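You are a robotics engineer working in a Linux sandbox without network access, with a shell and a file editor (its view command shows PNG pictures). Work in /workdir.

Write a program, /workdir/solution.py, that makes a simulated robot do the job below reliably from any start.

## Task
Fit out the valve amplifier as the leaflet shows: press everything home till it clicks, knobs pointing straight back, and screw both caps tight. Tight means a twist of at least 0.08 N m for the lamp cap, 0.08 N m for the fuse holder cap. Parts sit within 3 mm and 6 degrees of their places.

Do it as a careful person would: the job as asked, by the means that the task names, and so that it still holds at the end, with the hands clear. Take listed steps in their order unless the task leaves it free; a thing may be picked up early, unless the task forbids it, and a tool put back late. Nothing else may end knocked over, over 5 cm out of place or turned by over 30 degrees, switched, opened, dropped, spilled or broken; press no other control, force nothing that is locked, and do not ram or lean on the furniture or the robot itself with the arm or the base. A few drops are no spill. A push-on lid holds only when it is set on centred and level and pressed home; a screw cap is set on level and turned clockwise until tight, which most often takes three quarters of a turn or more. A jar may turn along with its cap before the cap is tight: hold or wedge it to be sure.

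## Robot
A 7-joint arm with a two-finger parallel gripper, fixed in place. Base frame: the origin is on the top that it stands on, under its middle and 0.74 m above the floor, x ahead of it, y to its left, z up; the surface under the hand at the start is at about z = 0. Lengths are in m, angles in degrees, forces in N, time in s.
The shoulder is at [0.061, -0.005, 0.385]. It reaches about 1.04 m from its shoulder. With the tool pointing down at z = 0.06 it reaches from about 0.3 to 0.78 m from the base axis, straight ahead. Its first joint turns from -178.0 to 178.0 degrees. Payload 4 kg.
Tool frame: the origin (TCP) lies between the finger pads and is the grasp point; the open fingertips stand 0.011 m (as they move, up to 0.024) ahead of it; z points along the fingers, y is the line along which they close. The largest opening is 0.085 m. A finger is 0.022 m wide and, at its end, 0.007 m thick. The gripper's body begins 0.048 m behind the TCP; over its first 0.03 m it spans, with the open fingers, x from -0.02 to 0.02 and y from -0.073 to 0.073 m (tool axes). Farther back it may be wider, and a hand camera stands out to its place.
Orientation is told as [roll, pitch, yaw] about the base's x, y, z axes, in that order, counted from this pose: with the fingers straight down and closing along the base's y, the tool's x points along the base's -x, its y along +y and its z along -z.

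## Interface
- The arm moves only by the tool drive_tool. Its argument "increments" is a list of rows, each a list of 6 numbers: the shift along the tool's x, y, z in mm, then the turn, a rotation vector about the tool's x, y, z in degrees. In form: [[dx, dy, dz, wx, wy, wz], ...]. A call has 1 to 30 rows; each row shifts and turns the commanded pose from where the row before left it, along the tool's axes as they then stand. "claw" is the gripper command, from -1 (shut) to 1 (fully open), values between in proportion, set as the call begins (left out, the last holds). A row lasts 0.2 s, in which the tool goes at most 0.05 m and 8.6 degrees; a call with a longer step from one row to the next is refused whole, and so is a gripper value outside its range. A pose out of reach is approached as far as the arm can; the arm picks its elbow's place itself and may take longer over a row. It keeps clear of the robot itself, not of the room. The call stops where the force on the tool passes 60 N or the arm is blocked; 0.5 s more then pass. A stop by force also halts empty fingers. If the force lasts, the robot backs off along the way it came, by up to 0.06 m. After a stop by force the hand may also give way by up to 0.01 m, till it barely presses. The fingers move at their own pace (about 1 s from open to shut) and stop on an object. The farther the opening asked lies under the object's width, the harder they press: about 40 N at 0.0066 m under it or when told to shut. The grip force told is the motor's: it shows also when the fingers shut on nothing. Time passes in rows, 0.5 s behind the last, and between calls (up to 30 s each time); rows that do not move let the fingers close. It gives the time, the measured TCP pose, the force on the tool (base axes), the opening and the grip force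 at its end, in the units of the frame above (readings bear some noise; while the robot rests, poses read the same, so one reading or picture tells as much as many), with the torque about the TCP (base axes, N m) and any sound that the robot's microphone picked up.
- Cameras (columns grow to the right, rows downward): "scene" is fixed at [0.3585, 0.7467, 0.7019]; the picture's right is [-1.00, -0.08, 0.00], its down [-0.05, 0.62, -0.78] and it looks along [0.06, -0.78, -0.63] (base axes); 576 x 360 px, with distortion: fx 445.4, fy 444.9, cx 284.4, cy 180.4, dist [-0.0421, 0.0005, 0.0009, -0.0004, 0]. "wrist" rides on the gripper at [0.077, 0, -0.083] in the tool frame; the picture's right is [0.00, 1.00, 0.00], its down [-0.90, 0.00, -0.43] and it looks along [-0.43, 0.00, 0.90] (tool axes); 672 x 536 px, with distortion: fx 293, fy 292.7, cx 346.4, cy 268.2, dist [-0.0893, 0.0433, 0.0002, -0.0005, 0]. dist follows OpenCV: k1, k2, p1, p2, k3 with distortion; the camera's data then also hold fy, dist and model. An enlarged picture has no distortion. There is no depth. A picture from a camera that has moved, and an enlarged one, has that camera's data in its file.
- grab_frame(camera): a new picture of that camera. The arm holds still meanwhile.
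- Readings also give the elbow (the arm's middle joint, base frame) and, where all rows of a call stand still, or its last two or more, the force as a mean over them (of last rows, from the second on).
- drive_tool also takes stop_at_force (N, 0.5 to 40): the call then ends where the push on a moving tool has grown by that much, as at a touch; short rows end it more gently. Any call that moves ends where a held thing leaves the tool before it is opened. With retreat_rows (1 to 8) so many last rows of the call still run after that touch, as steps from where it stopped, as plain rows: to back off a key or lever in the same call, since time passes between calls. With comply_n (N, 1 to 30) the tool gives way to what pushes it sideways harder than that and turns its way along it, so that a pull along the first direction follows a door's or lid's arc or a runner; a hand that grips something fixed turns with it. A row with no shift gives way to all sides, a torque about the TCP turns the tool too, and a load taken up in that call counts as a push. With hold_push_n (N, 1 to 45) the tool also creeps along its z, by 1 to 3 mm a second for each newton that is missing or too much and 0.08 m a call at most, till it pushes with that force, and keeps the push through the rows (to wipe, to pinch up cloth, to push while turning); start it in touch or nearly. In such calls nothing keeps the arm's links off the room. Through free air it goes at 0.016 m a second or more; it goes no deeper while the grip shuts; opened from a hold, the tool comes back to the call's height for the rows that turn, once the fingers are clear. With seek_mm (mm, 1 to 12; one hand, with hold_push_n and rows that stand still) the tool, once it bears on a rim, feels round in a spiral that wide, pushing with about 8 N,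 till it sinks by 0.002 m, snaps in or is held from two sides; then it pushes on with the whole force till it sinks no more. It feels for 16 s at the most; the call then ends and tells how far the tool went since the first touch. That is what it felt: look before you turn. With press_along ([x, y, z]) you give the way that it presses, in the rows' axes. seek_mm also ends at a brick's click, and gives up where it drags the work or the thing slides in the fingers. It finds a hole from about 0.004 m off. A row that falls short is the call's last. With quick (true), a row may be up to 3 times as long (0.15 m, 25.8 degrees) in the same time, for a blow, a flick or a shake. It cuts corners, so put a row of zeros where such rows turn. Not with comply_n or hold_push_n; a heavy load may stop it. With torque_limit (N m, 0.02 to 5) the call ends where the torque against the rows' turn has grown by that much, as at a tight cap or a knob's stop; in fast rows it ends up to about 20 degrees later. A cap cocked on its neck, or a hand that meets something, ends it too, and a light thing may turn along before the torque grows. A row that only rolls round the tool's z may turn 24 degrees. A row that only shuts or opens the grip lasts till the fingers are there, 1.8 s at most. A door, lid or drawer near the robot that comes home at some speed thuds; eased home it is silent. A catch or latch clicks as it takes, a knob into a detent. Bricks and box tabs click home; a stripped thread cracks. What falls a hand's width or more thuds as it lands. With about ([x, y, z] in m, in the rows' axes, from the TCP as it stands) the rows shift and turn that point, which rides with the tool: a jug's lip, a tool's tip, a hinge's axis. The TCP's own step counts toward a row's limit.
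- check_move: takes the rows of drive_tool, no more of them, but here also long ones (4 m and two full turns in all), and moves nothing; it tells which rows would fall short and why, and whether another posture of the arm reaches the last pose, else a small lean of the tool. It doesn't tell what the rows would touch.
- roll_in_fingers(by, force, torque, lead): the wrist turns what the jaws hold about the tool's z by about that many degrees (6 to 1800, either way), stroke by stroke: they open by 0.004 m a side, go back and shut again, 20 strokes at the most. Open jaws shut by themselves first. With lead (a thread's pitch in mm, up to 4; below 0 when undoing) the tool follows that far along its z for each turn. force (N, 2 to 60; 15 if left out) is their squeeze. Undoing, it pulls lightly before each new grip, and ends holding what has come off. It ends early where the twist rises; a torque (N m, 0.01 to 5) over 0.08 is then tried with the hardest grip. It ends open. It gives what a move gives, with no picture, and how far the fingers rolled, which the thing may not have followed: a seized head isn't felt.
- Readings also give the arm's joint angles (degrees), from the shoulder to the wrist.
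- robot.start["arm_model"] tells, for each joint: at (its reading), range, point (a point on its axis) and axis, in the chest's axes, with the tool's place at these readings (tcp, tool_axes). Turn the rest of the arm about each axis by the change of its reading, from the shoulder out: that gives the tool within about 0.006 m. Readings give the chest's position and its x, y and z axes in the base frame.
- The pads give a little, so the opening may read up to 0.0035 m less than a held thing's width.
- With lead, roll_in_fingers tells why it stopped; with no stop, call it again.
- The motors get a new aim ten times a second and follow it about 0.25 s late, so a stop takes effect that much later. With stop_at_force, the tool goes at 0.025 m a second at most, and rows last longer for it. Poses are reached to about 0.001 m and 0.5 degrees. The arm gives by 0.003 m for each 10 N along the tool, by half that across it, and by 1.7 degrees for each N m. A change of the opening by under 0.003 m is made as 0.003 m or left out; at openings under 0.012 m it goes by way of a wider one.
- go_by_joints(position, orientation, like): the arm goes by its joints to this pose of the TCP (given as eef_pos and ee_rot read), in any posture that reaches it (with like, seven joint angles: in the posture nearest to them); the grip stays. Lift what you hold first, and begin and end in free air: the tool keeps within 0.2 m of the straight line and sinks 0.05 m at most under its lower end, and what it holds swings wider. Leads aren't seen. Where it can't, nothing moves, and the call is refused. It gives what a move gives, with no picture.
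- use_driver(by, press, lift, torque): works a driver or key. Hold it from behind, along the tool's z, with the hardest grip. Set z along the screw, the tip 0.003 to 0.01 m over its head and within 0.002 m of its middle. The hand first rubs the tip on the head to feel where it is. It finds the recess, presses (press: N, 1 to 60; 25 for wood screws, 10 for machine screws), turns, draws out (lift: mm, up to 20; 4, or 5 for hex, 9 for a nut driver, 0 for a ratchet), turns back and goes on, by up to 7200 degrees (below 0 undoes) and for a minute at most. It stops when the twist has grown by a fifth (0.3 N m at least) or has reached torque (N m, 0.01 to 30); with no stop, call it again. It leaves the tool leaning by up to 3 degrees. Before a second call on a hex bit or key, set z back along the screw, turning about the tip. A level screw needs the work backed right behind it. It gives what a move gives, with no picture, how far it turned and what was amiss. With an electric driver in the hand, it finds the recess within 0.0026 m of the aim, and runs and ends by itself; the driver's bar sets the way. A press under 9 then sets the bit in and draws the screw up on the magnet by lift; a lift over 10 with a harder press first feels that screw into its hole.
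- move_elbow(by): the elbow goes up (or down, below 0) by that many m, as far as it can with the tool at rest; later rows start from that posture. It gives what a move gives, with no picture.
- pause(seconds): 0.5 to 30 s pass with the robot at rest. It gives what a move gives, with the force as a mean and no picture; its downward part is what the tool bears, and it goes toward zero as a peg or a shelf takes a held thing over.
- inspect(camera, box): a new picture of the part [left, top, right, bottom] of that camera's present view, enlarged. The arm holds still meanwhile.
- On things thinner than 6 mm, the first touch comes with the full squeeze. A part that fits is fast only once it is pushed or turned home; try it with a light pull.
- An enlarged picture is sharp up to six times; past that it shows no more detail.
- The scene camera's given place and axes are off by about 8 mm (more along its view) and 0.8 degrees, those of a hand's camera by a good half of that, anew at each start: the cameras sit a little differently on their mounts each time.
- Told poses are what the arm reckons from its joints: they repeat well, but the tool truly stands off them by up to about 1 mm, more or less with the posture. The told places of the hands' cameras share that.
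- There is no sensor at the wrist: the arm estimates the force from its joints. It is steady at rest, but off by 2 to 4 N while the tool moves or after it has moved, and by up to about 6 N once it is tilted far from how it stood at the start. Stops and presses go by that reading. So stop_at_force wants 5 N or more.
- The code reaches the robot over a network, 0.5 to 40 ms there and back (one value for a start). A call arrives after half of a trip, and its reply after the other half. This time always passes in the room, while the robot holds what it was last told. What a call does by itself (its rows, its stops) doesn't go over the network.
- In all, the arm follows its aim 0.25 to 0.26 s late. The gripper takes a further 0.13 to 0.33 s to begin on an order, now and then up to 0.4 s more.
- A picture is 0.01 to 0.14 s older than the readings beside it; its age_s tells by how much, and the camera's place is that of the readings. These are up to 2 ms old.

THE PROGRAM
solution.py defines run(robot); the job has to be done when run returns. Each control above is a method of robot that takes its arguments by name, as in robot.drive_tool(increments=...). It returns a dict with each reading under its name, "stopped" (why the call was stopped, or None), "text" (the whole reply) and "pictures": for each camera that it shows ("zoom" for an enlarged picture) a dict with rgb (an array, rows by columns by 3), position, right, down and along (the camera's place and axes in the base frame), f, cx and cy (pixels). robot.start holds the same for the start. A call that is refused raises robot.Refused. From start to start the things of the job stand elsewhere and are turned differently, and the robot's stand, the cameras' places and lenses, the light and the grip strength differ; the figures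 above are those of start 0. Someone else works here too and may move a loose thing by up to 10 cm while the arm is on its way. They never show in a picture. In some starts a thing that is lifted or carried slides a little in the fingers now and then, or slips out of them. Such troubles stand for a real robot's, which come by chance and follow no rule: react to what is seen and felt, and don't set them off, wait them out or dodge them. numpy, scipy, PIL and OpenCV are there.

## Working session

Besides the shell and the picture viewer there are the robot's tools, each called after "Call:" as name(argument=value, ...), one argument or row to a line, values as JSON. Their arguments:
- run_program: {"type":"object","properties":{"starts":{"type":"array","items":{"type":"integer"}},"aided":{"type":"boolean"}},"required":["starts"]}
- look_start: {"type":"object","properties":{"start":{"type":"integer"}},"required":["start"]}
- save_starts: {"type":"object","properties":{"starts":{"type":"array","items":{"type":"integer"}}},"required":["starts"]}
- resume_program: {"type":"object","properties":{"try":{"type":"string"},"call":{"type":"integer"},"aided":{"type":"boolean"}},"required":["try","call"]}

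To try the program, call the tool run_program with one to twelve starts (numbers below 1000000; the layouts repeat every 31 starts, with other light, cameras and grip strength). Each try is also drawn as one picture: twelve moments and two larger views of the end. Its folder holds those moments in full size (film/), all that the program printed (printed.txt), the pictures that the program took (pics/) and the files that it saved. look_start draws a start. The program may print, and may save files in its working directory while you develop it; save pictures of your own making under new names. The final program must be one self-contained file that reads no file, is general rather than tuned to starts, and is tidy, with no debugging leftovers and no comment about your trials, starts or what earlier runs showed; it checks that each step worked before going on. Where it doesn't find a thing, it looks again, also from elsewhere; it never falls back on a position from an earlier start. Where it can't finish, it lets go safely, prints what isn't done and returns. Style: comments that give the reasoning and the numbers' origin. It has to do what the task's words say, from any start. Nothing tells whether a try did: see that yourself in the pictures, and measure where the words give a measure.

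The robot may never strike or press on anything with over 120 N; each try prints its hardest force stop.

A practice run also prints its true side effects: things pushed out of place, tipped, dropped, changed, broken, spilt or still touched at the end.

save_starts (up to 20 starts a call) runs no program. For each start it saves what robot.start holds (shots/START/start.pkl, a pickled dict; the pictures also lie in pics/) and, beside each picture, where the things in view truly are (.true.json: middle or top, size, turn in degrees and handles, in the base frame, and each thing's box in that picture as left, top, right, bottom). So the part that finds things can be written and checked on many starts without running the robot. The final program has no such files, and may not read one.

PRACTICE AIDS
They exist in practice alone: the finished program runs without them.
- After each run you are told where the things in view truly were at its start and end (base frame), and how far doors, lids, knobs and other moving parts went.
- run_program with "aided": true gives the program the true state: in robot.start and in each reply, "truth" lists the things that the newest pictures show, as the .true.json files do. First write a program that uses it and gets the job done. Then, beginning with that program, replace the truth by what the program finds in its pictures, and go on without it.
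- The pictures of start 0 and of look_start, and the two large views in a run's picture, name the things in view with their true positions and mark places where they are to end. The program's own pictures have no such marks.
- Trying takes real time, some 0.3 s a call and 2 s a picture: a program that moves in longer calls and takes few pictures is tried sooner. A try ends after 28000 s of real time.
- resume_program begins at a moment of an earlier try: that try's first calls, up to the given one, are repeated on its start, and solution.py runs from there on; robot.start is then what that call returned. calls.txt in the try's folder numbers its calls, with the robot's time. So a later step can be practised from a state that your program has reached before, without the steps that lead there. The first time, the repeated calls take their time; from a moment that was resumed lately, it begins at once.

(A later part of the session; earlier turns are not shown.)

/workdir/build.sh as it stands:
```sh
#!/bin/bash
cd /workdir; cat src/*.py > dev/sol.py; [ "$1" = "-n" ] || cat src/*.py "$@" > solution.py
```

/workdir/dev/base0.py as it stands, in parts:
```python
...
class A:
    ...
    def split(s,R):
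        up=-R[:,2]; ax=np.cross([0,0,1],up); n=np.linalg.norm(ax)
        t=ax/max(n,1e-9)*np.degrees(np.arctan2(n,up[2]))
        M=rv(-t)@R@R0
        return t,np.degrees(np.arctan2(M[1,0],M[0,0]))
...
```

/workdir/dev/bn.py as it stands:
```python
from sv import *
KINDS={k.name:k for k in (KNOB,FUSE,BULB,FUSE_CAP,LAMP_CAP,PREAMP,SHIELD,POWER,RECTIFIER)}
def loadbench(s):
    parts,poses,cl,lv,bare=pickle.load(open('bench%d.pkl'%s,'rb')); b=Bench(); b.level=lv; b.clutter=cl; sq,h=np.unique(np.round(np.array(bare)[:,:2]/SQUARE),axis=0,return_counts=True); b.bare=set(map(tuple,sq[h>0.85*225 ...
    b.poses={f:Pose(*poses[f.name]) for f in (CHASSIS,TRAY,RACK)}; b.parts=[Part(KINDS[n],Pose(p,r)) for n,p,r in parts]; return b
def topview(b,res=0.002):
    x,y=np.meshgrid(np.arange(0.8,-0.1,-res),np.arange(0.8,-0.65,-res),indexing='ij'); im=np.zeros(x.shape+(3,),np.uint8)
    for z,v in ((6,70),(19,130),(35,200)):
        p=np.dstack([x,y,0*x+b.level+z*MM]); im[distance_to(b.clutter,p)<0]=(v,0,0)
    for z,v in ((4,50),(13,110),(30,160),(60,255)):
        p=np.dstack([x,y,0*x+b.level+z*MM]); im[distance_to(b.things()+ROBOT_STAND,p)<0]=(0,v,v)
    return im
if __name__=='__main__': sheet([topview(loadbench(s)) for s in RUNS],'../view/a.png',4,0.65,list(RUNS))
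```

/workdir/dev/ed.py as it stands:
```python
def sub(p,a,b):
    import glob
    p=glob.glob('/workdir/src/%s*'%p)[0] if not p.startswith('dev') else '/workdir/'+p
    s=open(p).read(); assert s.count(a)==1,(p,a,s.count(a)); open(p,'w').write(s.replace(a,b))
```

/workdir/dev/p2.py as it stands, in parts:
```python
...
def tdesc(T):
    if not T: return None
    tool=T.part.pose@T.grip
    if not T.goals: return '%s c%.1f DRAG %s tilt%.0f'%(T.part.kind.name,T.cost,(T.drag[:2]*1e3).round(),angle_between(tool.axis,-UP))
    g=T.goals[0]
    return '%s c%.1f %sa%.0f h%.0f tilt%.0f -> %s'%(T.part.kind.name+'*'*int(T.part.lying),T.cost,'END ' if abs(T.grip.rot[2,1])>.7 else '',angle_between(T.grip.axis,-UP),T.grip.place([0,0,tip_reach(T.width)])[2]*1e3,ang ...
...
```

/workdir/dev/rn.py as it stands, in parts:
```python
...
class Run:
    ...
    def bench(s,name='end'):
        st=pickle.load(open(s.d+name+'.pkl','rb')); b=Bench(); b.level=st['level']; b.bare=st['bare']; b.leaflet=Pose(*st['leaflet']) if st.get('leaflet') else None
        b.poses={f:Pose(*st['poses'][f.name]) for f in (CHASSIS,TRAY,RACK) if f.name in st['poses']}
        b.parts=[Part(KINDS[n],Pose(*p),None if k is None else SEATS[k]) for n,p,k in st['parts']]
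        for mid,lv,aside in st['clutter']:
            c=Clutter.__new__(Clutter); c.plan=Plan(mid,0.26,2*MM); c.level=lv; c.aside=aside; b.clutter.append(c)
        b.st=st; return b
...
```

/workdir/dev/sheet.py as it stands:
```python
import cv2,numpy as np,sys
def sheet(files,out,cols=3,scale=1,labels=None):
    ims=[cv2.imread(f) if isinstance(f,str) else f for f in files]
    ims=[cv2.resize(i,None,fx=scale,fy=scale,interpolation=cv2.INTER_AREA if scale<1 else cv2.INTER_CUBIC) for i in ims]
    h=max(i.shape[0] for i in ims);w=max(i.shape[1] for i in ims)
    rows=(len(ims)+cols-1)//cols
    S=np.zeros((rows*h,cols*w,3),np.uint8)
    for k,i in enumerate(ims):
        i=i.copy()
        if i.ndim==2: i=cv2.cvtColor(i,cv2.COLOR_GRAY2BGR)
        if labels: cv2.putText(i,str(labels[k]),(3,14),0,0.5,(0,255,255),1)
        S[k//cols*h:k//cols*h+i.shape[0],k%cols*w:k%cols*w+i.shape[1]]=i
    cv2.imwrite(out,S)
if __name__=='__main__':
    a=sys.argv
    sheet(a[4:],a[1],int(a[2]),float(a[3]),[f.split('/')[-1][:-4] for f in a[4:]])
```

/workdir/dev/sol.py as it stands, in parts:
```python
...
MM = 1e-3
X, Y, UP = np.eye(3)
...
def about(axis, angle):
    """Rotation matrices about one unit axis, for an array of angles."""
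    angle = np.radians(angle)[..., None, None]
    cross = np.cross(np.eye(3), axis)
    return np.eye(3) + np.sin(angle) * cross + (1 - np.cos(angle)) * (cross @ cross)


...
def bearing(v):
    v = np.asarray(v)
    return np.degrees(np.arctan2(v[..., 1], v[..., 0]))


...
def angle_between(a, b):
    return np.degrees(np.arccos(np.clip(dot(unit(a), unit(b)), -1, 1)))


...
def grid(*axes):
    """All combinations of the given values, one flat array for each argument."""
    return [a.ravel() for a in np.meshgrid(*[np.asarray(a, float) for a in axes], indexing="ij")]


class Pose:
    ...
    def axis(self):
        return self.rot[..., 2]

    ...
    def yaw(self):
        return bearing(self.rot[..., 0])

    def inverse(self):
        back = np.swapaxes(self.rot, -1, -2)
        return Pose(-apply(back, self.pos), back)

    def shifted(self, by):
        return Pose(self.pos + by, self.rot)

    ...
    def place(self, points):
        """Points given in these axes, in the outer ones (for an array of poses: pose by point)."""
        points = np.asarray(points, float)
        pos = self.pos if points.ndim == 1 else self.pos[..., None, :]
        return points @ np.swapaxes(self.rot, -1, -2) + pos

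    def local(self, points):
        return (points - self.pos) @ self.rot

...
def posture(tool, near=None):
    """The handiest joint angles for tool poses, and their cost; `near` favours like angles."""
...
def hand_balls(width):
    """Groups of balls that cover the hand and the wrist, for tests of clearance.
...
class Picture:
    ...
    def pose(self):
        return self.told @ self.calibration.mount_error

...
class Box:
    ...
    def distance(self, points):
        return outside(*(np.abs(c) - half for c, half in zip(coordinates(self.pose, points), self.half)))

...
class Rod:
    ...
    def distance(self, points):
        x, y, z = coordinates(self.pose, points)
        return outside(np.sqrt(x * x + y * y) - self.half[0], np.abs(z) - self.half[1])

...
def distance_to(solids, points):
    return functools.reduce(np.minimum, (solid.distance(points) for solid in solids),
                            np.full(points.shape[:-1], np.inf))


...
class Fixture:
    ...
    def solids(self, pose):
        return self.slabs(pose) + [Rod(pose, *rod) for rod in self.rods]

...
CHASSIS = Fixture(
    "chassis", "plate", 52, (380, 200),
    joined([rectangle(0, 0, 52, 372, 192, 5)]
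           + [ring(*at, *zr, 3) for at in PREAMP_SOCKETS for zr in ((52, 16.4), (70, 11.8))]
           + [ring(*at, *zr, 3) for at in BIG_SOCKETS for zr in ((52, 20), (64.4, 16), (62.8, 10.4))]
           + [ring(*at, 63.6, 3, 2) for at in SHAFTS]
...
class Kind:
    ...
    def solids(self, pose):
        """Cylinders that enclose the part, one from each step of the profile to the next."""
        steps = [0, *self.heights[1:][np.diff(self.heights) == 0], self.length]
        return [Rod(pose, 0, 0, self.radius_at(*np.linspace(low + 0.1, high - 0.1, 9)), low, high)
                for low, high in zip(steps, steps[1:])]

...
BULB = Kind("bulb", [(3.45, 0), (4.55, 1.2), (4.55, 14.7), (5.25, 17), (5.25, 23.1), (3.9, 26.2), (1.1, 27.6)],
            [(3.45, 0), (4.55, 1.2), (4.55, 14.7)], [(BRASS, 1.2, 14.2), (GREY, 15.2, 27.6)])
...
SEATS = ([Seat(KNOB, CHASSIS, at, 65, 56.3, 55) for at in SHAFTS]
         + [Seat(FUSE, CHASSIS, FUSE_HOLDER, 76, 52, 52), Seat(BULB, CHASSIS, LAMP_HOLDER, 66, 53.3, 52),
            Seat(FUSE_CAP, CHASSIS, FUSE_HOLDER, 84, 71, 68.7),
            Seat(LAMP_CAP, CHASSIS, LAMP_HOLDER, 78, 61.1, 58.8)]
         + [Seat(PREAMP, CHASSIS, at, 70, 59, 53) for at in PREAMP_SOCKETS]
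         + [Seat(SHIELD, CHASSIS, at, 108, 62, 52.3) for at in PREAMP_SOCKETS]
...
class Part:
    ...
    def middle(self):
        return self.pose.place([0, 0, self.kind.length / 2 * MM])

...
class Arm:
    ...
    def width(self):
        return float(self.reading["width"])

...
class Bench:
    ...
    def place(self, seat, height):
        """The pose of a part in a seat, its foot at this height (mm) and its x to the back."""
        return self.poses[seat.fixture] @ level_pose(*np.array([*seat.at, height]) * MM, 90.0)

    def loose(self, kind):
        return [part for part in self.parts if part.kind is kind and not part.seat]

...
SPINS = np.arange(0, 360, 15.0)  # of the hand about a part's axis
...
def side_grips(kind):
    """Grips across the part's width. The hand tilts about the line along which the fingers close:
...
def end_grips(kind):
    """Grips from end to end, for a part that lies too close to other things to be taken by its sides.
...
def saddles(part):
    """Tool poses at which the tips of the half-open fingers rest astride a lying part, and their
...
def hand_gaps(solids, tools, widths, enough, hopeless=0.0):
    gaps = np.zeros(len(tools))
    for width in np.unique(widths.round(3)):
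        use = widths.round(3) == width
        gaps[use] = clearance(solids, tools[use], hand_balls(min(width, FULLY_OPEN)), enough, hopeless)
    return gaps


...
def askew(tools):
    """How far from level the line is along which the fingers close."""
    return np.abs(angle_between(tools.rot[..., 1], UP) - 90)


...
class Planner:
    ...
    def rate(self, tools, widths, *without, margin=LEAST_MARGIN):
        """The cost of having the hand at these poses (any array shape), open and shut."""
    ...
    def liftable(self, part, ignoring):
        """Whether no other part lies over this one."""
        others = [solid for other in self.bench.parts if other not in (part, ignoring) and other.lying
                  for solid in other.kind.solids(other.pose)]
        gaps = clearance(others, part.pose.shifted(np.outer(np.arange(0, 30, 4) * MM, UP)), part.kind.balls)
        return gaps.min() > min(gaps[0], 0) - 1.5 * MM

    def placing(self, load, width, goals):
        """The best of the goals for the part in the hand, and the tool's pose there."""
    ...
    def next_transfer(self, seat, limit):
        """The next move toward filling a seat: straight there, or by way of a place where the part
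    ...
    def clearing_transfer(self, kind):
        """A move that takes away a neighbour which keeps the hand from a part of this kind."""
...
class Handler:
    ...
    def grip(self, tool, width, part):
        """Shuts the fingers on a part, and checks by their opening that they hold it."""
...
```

View /workdir/view/a.png

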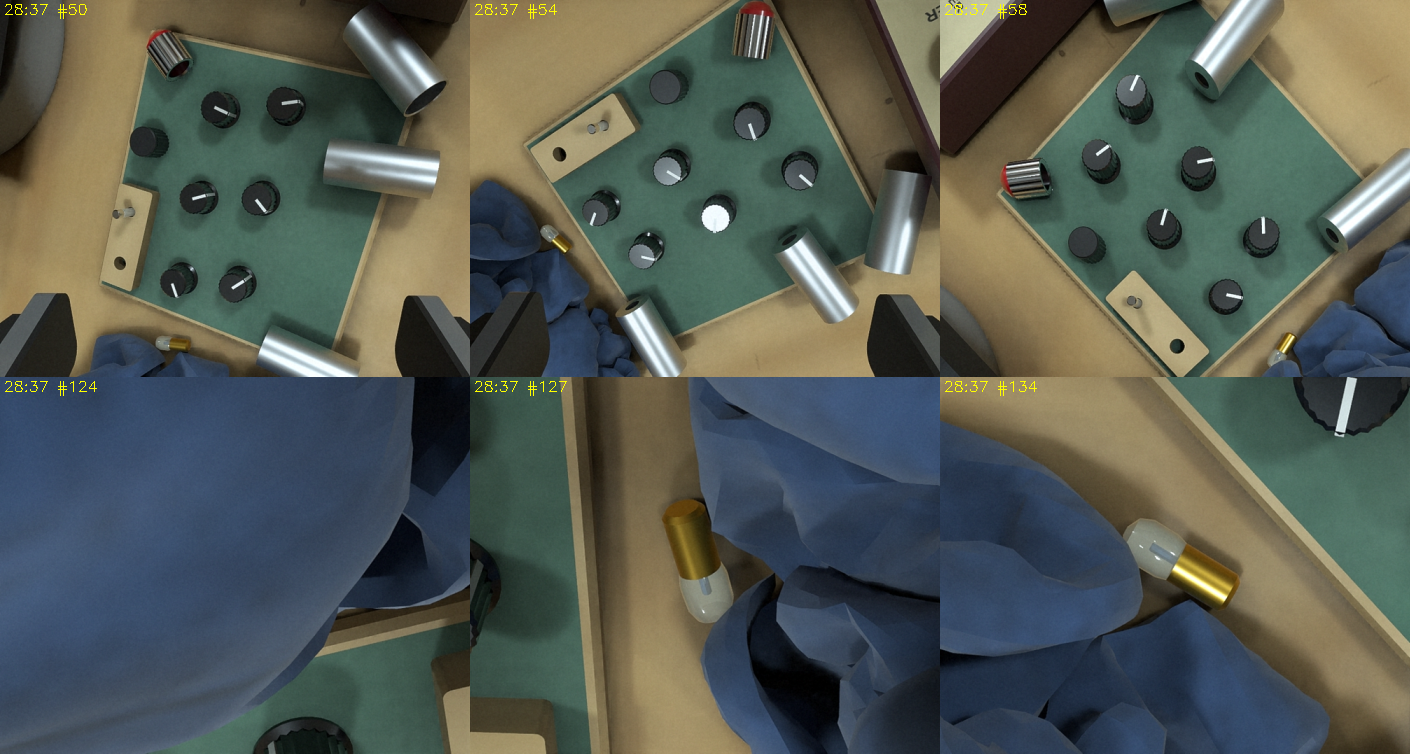

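```bash
cd /workdir/dev; cat > k4.py <<'E'
from rn import *
import sol
from p2 import tdesc
R=Run(sys.argv[1]); b=R.bench(sys.argv[2]); seat=SEATS[int(sys.argv[3])]
part=b.loose(seat.kind)[0]; print(part.middle)
for z in (0.005,0.02,0.04,0.06,0.08,0.1): print(z, distance_to(b.clutter,np.array([[*part.middle[:2],z]])))
xs,ys=np.meshgrid(part.middle[0]+np.arange(0.15,-0.15,-0.0005),part.middle[1]+np.arange(0.15,-0.15,-0.0005),indexing='ij'); h=0*xs
for z in np.arange(0.005,0.15,0.005): h[distance_to(b.clutter,np.dstack([xs,ys,0*xs+z]))<0]=z
im=cv2.applyColorMap((h/0.15*255).astype(np.uint8),cv2.COLORMAP_JET); im[h==0]=255
im[distance_to(b.solids()[1:],np.dstack([xs,ys,0*xs+0.004]))<0]=(150,150,150)
cv2.imwrite('../view/b.png',im)
cl=b.clutter; b.clutter=[]
pl=Planner(b); T=pl.next_transfer(seat,40); print(tdesc(T))
b.clutter=cl
for gr in (side_grips(BULB),end_grips(BULB)):
    tools=gr.tools(part.pose); ok=askew(tools)<36; w=(gr.width[:,None]+0*SPINS)[ok]; tl=tools[ok]
    b.clutter=[]; c=pl.rate(tl,w,part); b.clutter=cl
    ok2=np.isfinite(c); tl=tl[ok2]; w=w[ok2]; c=c[ok2]+(gr.cost[:,None]+0*SPINS)[ok][ok2]
    g=hand_gaps(cl,tl,w+4*MM,6*MM,-np.inf)
    o=np.argsort(-g)[:8]; print(len(g),[(round(g[i]*1e3,1),round(c[i],1),round(angle_between(tl.axis[i],-UP))) for i in o])
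tl,w=saddles(part); g=hand_gaps(cl,tl,np.full(len(tl),w),6*MM,-np.inf); print('saddle',np.sort(g)[::-1][:5]*1e3)
E
python3 k4.py 28:37 p0365 7
```

```text
[ 0.25890025 -0.18664022  0.00465181]
0.005 [0.00912665]
0.02 [0.01063188]
0.04 [0.01063188]
0.06 [0.01587248]
0.08 [0.02701068]
0.1 [0.04115281]
bulb* c5.4 a30 h14 tilt58 -> seat
172 [(np.float64(-21.7), np.float64(5.0), 17), (np.float64(-21.7), np.float64(4.9), 17), (np.float64(-23.1), np.float64(3.1), 2), (np.float64(-23.1), np.float64(3.1), 2), (np.float64(-23.1), np.float64(4.4), 32), (np.float64(-23.1), np.float64(4.7), 32), (np.float64(-23.1), np.float64(3.0), 2), (np.float64(-23.1), np.float64(3.0), 2)]
77 [(np.float64(-25.2), np.float64(7.7), 2), (np.float64(-25.5), np.float64(7.7), 2), (np.float64(-26.1), np.float64(7.9), 2), (np.float64(-26.4), np.float64(8.2), 2), (np.float64(-26.5), np.float64(7.0), 2), (np.float64(-26.9), np.float64(7.3), 2), (np.float64(-27.0), np.float64(7.8), 2), (np.float64(-27.4), np.float64(7.5), 2)]
saddle [-8.50257649 -8.50257649 -8.76756581 -8.76756581 -9.12910367]
```

View /workdir/view/b.png

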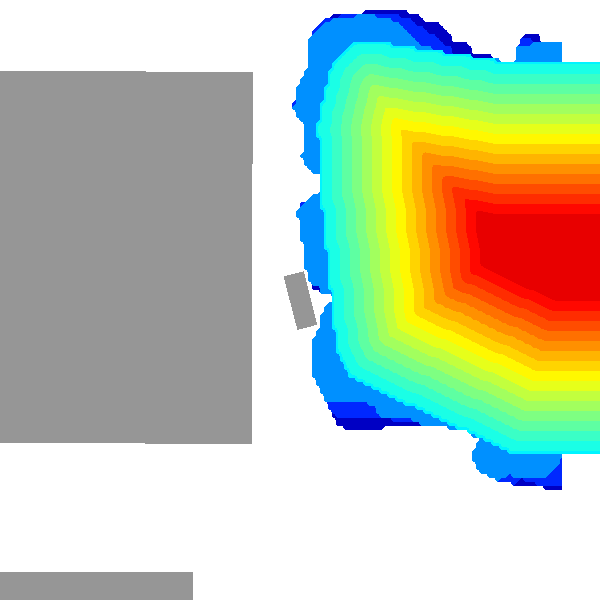

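```bash
cd /workdir/dev; cat > k5.py <<'E'
from rn import *
R=Run('28:37'); b=R.bench('p0365'); seat=SEATS[7]
part=b.loose(seat.kind)[0]; pl=Planner(b); cl=b.clutter; b.clutter=[]
gr=end_grips(BULB); tools=gr.tools(part.pose); ok=askew(tools)<36; w=(gr.width[:,None]+0*SPINS)[ok]; tl=tools[ok]
c=pl.rate(tl,w,part)
f=np.isfinite(c); print('finite',np.unique(np.c_[tl.yaw[f].round(-1),angle_between(tl.axis[f],-UP).round()],axis=0))
up=angle_between(tl.axis,-UP)<10
print('all',np.unique(tl.yaw[up].round(-1)))
for i in np.flatnonzero(f)[:3]:
    B=hand_balls(0.032).reshape(-1,4); d=distance_to(cl,tl[i].place(B[:,:3]))-B[:,3]; print(tl[i].yaw,B[d.argmin()]*1e3,d.min())
E
python3 k5.py
```

```text
finite [[-90.   2.]
 [-90.   8.]
 [-80.   2.]
 [-80.   8.]
 [-80.  15.]
 [-70.   2.]
 [-70.   8.]
 [-70.  15.]
 [-70.  23.]
 [-60.   2.]
 [-60.   8.]]
all [-90. -80. -70. -60.]
-75.76464082092946 [ 99.   5. -76.   2.] -0.029269823491795396
-75.76464082092946 [ 99.   5. -76.   2.] -0.030197279274935485
-76.04072863082123 [ 99.   5. -76.   2.] -0.04510164637776782
```

```bash
cd /workdir/dev; python3 - <<'E'
from ed import sub
sub('65','''    aside, skew, spin, depth = grid((0, -2, 2, -4, 4, -6, 6), (0, -7, 7, -13, 13), (0, SPINS[1] / 2), (0.35, 0.6))
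''','''    aside, skew, flip, spin, depth = grid((0, -2, 2, -4, 4, -6, 6), (0, -7, 7, -13, 13), (0, 180),
                                          (0, SPINS[1] / 2), (0.35, 0.6))
''')
sub('65','''about(UP, spin) @ about(X, 90.0) @ about(UP, skew))''','''about(UP, spin) @ about(X, 90.0) @ about(UP, skew + flip))''')
E
cd ..; ./build.sh -n; cd dev; cat > k6.py <<'E'
from rn import *
from p2 import tdesc
for a in sys.argv[1:]:
    r,name,k=a.split('/'); R=Run(r); b=R.bench(name); seat=SEATS[int(k)]; pl=Planner(b)
    for p in b.loose(seat.kind): print(a,p.middle.round(3),round(bearing(p.pose.axis)),round(angle_between(p.pose.axis,UP)))
    for k in range(5):
        t=time.time(); T=pl.next_transfer(seat,20) or pl.clearing_transfer(seat.kind) or pl.next_transfer(seat,40); print('  ',tdesc(T),'t%.0f'%(time.time()-t))
        if not T: break
        if not T.goals: T.part.pose=T.part.pose.shifted(T.drag); continue
        part=T.part; b.parts.remove(part); g,tool=pl.placing(Part(part.kind,T.grip.inverse()),T.width,T.goals); b.parts.append(part); part.pose=g.pose
        if g.seat is seat: break
        pl.detours+=1
E
python3 k6.py 28:37/p0365/7; cd ..; for s in 33 35 37 40 44 50 58; do echo == $s; grep -n "PLAN None\|GAVE\|seat " runs/028_start$s/ev.txt | awk '/seat /{s=$0} /PLAN None|GAVE/{if(s!=p){print s; print $0; p=s}}' | cut -c1-100; done
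```

```text
28:37/p0365/7 [ 0.259 -0.187  0.005] -166 88
   bulb* c18.5 END a90 h13 tilt2 -> lay t3
   bulb* c6.3 a45 h14 tilt43 -> seat t1
== 33
97:388 t602 PLAN bulb (29 -389 4) LY-61/88 c6.0 a30 h14 tilt58 -> seat cpu1
106:431 t664 PLAN None cpu3
243:1088 t1734 == seat 15 shield
244:1088 t1734 PLAN None cpu2
== 35
61:235 t328 == seat 5 knob
108:1023 t1444 GAVE UP no knob is to be seen
118:1044 t1483 == seat 7 bulb
167:1672 t2454 PLAN None cpu6
310:2300 t3525 == seat 15 shield
454:3564 t5670 GAVE UP no shield is to be seen
470:3604 t5726 PLAN rectifier (535 122 53) up0 c0.2 a15 h40 tilt15 -> seat cpu0
548:4481 t7286 PLAN None cpu2
== 37
91:365 t562 == seat 7 bulb
92:365 t562 PLAN None cpu3
303:1307 t2000 PLAN rectifier (301 513 53) up0 c0.1 a8 h40 tilt8 -> seat cpu0
311:1347 t2062 PLAN None cpu2
== 40
85:362 t541 PLAN bulb (173 -179 8) LY-142/111 c7.0 a45 h12 tilt66 -> seat cpu2
94:410 t615 PLAN None cpu3
100:428 t648 PLAN bulb (155 -44 5) LY-59/86 c6.4 a37 h17 tilt49 -> seat cpu1
107:463 t694 PLAN None cpu3
== 44
66:276 t436 == seat 5 knob
67:276 t436 PLAN None cpu1
159:646 t1025 PLAN lamp cap (204 -69 19) LY-53/90 c2.6 a30 h6 tilt60 -> seat cpu0
225:1574 t2366 GAVE UP no lamp cap is to be seen
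301:1943 t2995 == seat 15 shield
305:1982 t3059 PLAN None cpu2
548:4753 t7877 PLAN rectifier (295 420 54) up0 c0.2 a15 h40 tilt15 -> seat cpu0
641:6002 t10031 GAVE UP no rectifier is to be seen
== 50
95:358 t528 == seat 7 bulb
161:1265 t1872 GAVE UP no bulb is to be seen
174:1347 t2025 PLAN lamp cap (82 -144 22) up1 c1.6 a30 h6 tilt29 -> seat cpu0
182:1391 t2094 PLAN None cpu1
317:2168 t3325 PLAN rectifier (503 144 53) up0 c0.3 a15 h40 tilt15 -> seat cpu0
331:2289 t3502 PLAN None cpu2
== 58
90:383 t595 == seat 5 knob
91:383 t595 PLAN None cpu2
342:1451 t2238 == seat 17 power valve
374:1913 t2925 GAVE UP no power valve is to be seen
```

```bash
cd /workdir/dev; python3 k6.py 28:33/p0431/7 28:35/p1672/7 28:35/p4481/18 28:37/p1347/18 28:40/p0463/7 28:44/p0276/5 28:44/p1982/15 28:50/p2289/18 28:58/p0383/5; cd ..; grep -h "TROUBLE" runs/02[2-7]*/ev.txt | sed 's/^[0-9]* t[0-9]* //' | sort | uniq -c | sort -rn
```

```text
28:33/p0431/7 [0.297 0.012 0.005] -169 88
   None t9
28:35/p1672/7 [-0.017 -0.357  0.019] -4 84
   None t12
28:35/p4481/18 [ 0.398 -0.031  0.067] 34 92
   None t4
28:37/p1347/18 [0.407 0.369 0.014] -92 92
   None t4
28:40/p0463/7 [0.148 0.009 0.006] -59 87
   None t6
28:44/p0276/5 [0.305 0.02  0.061] 160 180
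   None t2
28:44/p1982/15 [0.492 0.742 0.015] -178 88
   shield* c14.5 END a90 h31 tilt38 -> lay t3
   shield* c2.3 a37 h32 tilt53 -> seat t0
28:50/p2289/18 [ 0.398 -0.126  0.015] 47 92
   None t4
28:58/p0383/5 [ 0.412 -0.06   0.06 ] -96 0
   None t4
     28 TROUBLE the arm did not arrive
     12 TROUBLE the shield does not go in
     11 TROUBLE the bulb cannot be put there as it is held
     10 TROUBLE the shield has shifted
     10 TROUBLE the bulb is not where it should be
      8 TROUBLE the shield is not where it should be
      8 TROUBLE the fingers did not get hold of the preamp valve
      7 TROUBLE the preamp valve has shifted
      5 TROUBLE the fingers did not get hold of the knob
      4 TROUBLE the part slipped out of the fingers
      4 TROUBLE the fingers did not get hold of the bulb
      3 TROUBLE the knob cannot be put there as it is held
      2 TROUBLE the fingers met something
      2 TROUBLE the fingers cannot get at the bulb
      2 TROUBLE the bulb does not go in
      1 TROUBLE the preamp valve is not where it should be
      1 TROUBLE the preamp valve does not click
      1 TROUBLE the bulb has shifted
```

```bash
cd /workdir; python3 dev/rn.py 3 0.7 28:33 425 28:35 1670 4480 28:37 1345 28:40 458 28:44 274 1980 28:50 2287 28:58 380
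```

```text
(no output)
```

View /workdir/view/a.png

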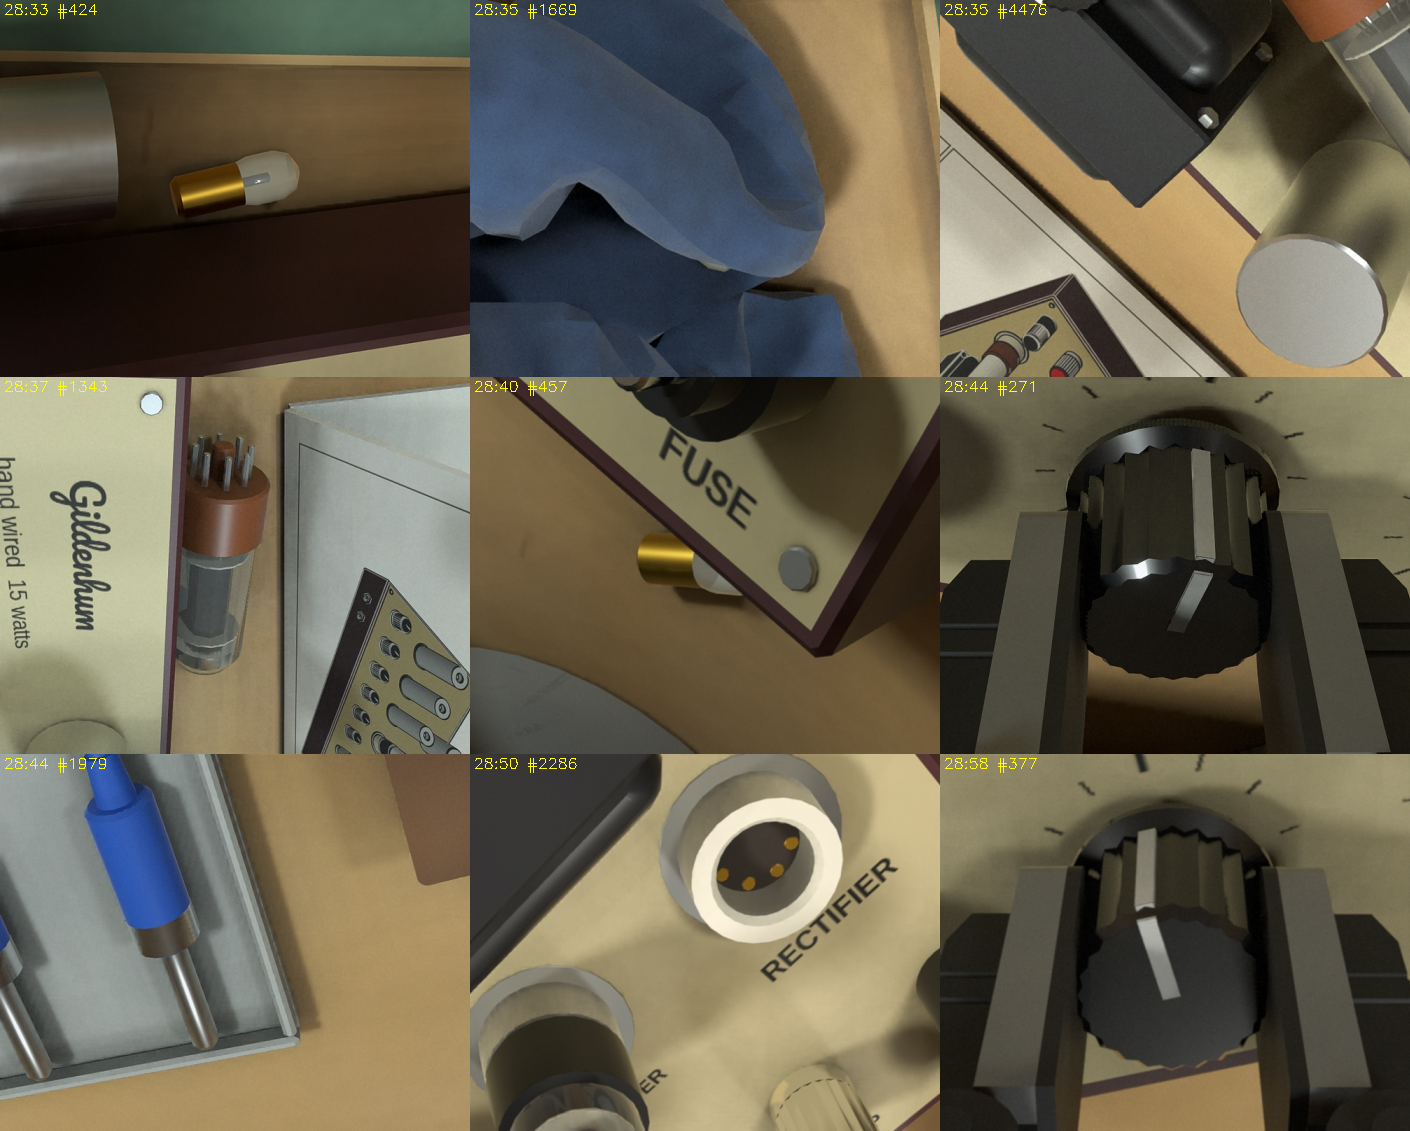

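```bash
cd /workdir/dev; cat > k7.py <<'E'
from rn import *
for a in sys.argv[1:]:
    r,name,k=a.split('/'); R=Run(r); b=R.bench(name); seat=SEATS[int(k)]; pl=Planner(b)
    part=b.loose(seat.kind)[0]; print(a,'local',(b.poses[CHASSIS].local(part.middle)*1e3).round(), 'liftable',pl.liftable(part,None))
    S=b.solids(part); d=np.array([s.distance(part.middle) for s in S]); print(' near',[(type(S[i]).__name__,round(d[i]*1e3),(S[i].half*1e3).round().tolist()) for i in np.argsort(d)[:5]], 'clutter',distance_to(b.clutter,part.middle[None]))
    for gr in (side_grips(part.kind),end_grips(part.kind)):
        if not len(gr.cost): continue
        tools=gr.tools(part.pose); ok=(askew(tools)<36)&(tools.axis[...,2]<-0.3); w=(gr.width[:,None]+0*SPINS)[ok]; tl=tools[ok]
        if not len(tl): continue
        c=pl.rate(tl,w,part); g=hand_gaps(S,tl,w+4*MM,6*MM,-np.inf); g2=hand_gaps(S,tl,w+1*MM,6*MM,-np.inf); pc=posture(tl)[1]
        print(' n',len(tl),'finite',np.isfinite(c).sum(),'min',c.min().round(1),'best gap',(g.max()*1e3).round(1),(g2.max()*1e3).round(1),'reachable',np.isfinite(pc).sum(),'gap among reachable',(g[np.isfinite(pc)].max(initial=-1)*1e3).round(1))
E
python3 k7.py 28:44/p0276/5 28:58/p0383/5 28:33/p0431/7 28:35/p4481/18 28:37/p1347/18 28:40/p0463/7 28:50/p2289/18
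```

```text
28:44/p0276/5 local [142.  24.  61.] liftable True
 near [('Box', 9, [190.0, 100.0, 26.0]), ('Rod', 12, [16.0, 6.0]), ('Box', 20, [40.0, 26.0, 31.0]), ('Rod', 45, [16.0, 6.0]), ('Box', 61, [2000.0, 2000.0, 250.0])] clutter [0.20540974]
 n 9936 finite 0 min inf best gap 3.5 3.3 reachable 6398 gap among reachable -1.7
28:58/p0383/5 local [63. 54. 60.] liftable True
 near [('Box', 8, [190.0, 100.0, 26.0]), ('Box', 15, [33.0, 24.0, 28.0]), ('Box', 22, [40.0, 26.0, 31.0]), ('Rod', 45, [16.0, 6.0]), ('Rod', 52, [16.0, 6.0])] clutter [0.19012443]
 n 16632 finite 0 min inf best gap -2.3 -2.4 reachable 13710 gap among reachable -2.3
28:33/p0431/7 local [197.  16.   5.] liftable True
 near [('Box', 5, [2000.0, 2000.0, 250.0]), ('Box', 7, [190.0, 100.0, 26.0]), ('Box', 29, [98.0, 93.0, 4.0]), ('Rod', 31, [14.0, 31.0]), ('Rod', 59, [16.0, 6.0])] clutter [0.2366882]
 n 16560 finite 0 min inf best gap -4.0 -3.0 reachable 7860 gap among reachable -4.3
 n 2356 finite 0 min inf best gap -2.5 -2.2 reachable 2348 gap among reachable -2.5
28:35/p4481/18 local [-34.  26.  67.] liftable True
 near [('Box', 15, [190.0, 100.0, 26.0]), ('Rod', 16, [12.0, 9.0]), ('Rod', 18, [10.0, 24.0]), ('Rod', 23, [6.0, 4.0]), ('Box', 27, [33.0, 24.0, 28.0])] clutter [0.16185379]
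 n 10246 finite 0 min inf best gap -1.5 -1.4 reachable 8622 gap among reachable -1.5
28:37/p1347/18 local [-110.  116.   15.] liftable True
 near [('Box', 15, [2000.0, 2000.0, 250.0]), ('Box', 16, [190.0, 100.0, 26.0]), ('Box', 24, [218.0, 38.0, 152.0]), ('Rod', 65, [16.0, 25.0]), ('Box', 101, [33.0, 24.0, 28.0])] clutter [0.07175501]
 n 10246 finite 0 min inf best gap -13.6 -12.8 reachable 9381 gap among reachable -13.6
28:40/p0463/7 local [ 146. -126.    6.] liftable True
 near [('Box', 6, [2000.0, 2000.0, 250.0]), ('Box', 25, [106.0, 174.0, 52.0]), ('Box', 26, [190.0, 100.0, 26.0]), ('Rod', 26, [62.0, 230.0]), ('Rod', 68, [10.0, 8.0])] clutter [0.30000001]
 n 16864 finite 0 min inf best gap -14.6 -14.0 reachable 11726 gap among reachable -15.1
 n 2356 finite 0 min inf best gap -8.7 -8.4 reachable 1024 gap among reachable -15.7
28:50/p2289/18 local [ 21. 130.  15.] liftable True
 near [('Box', 15, [2000.0, 2000.0, 250.0]), ('Box', 30, [190.0, 100.0, 26.0]), ('Box', 37, [218.0, 38.0, 152.0]), ('Box', 52, [33.0, 24.0, 28.0]), ('Box', 82, [40.0, 26.0, 31.0])] clutter [0.17417851]
 n 10246 finite 0 min inf best gap -7.3 -7.3 reachable 9784 gap among reachable -7.3
```

```bash
cd /workdir; ./build.sh dev/dev.py
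```

```text
(no output)
```

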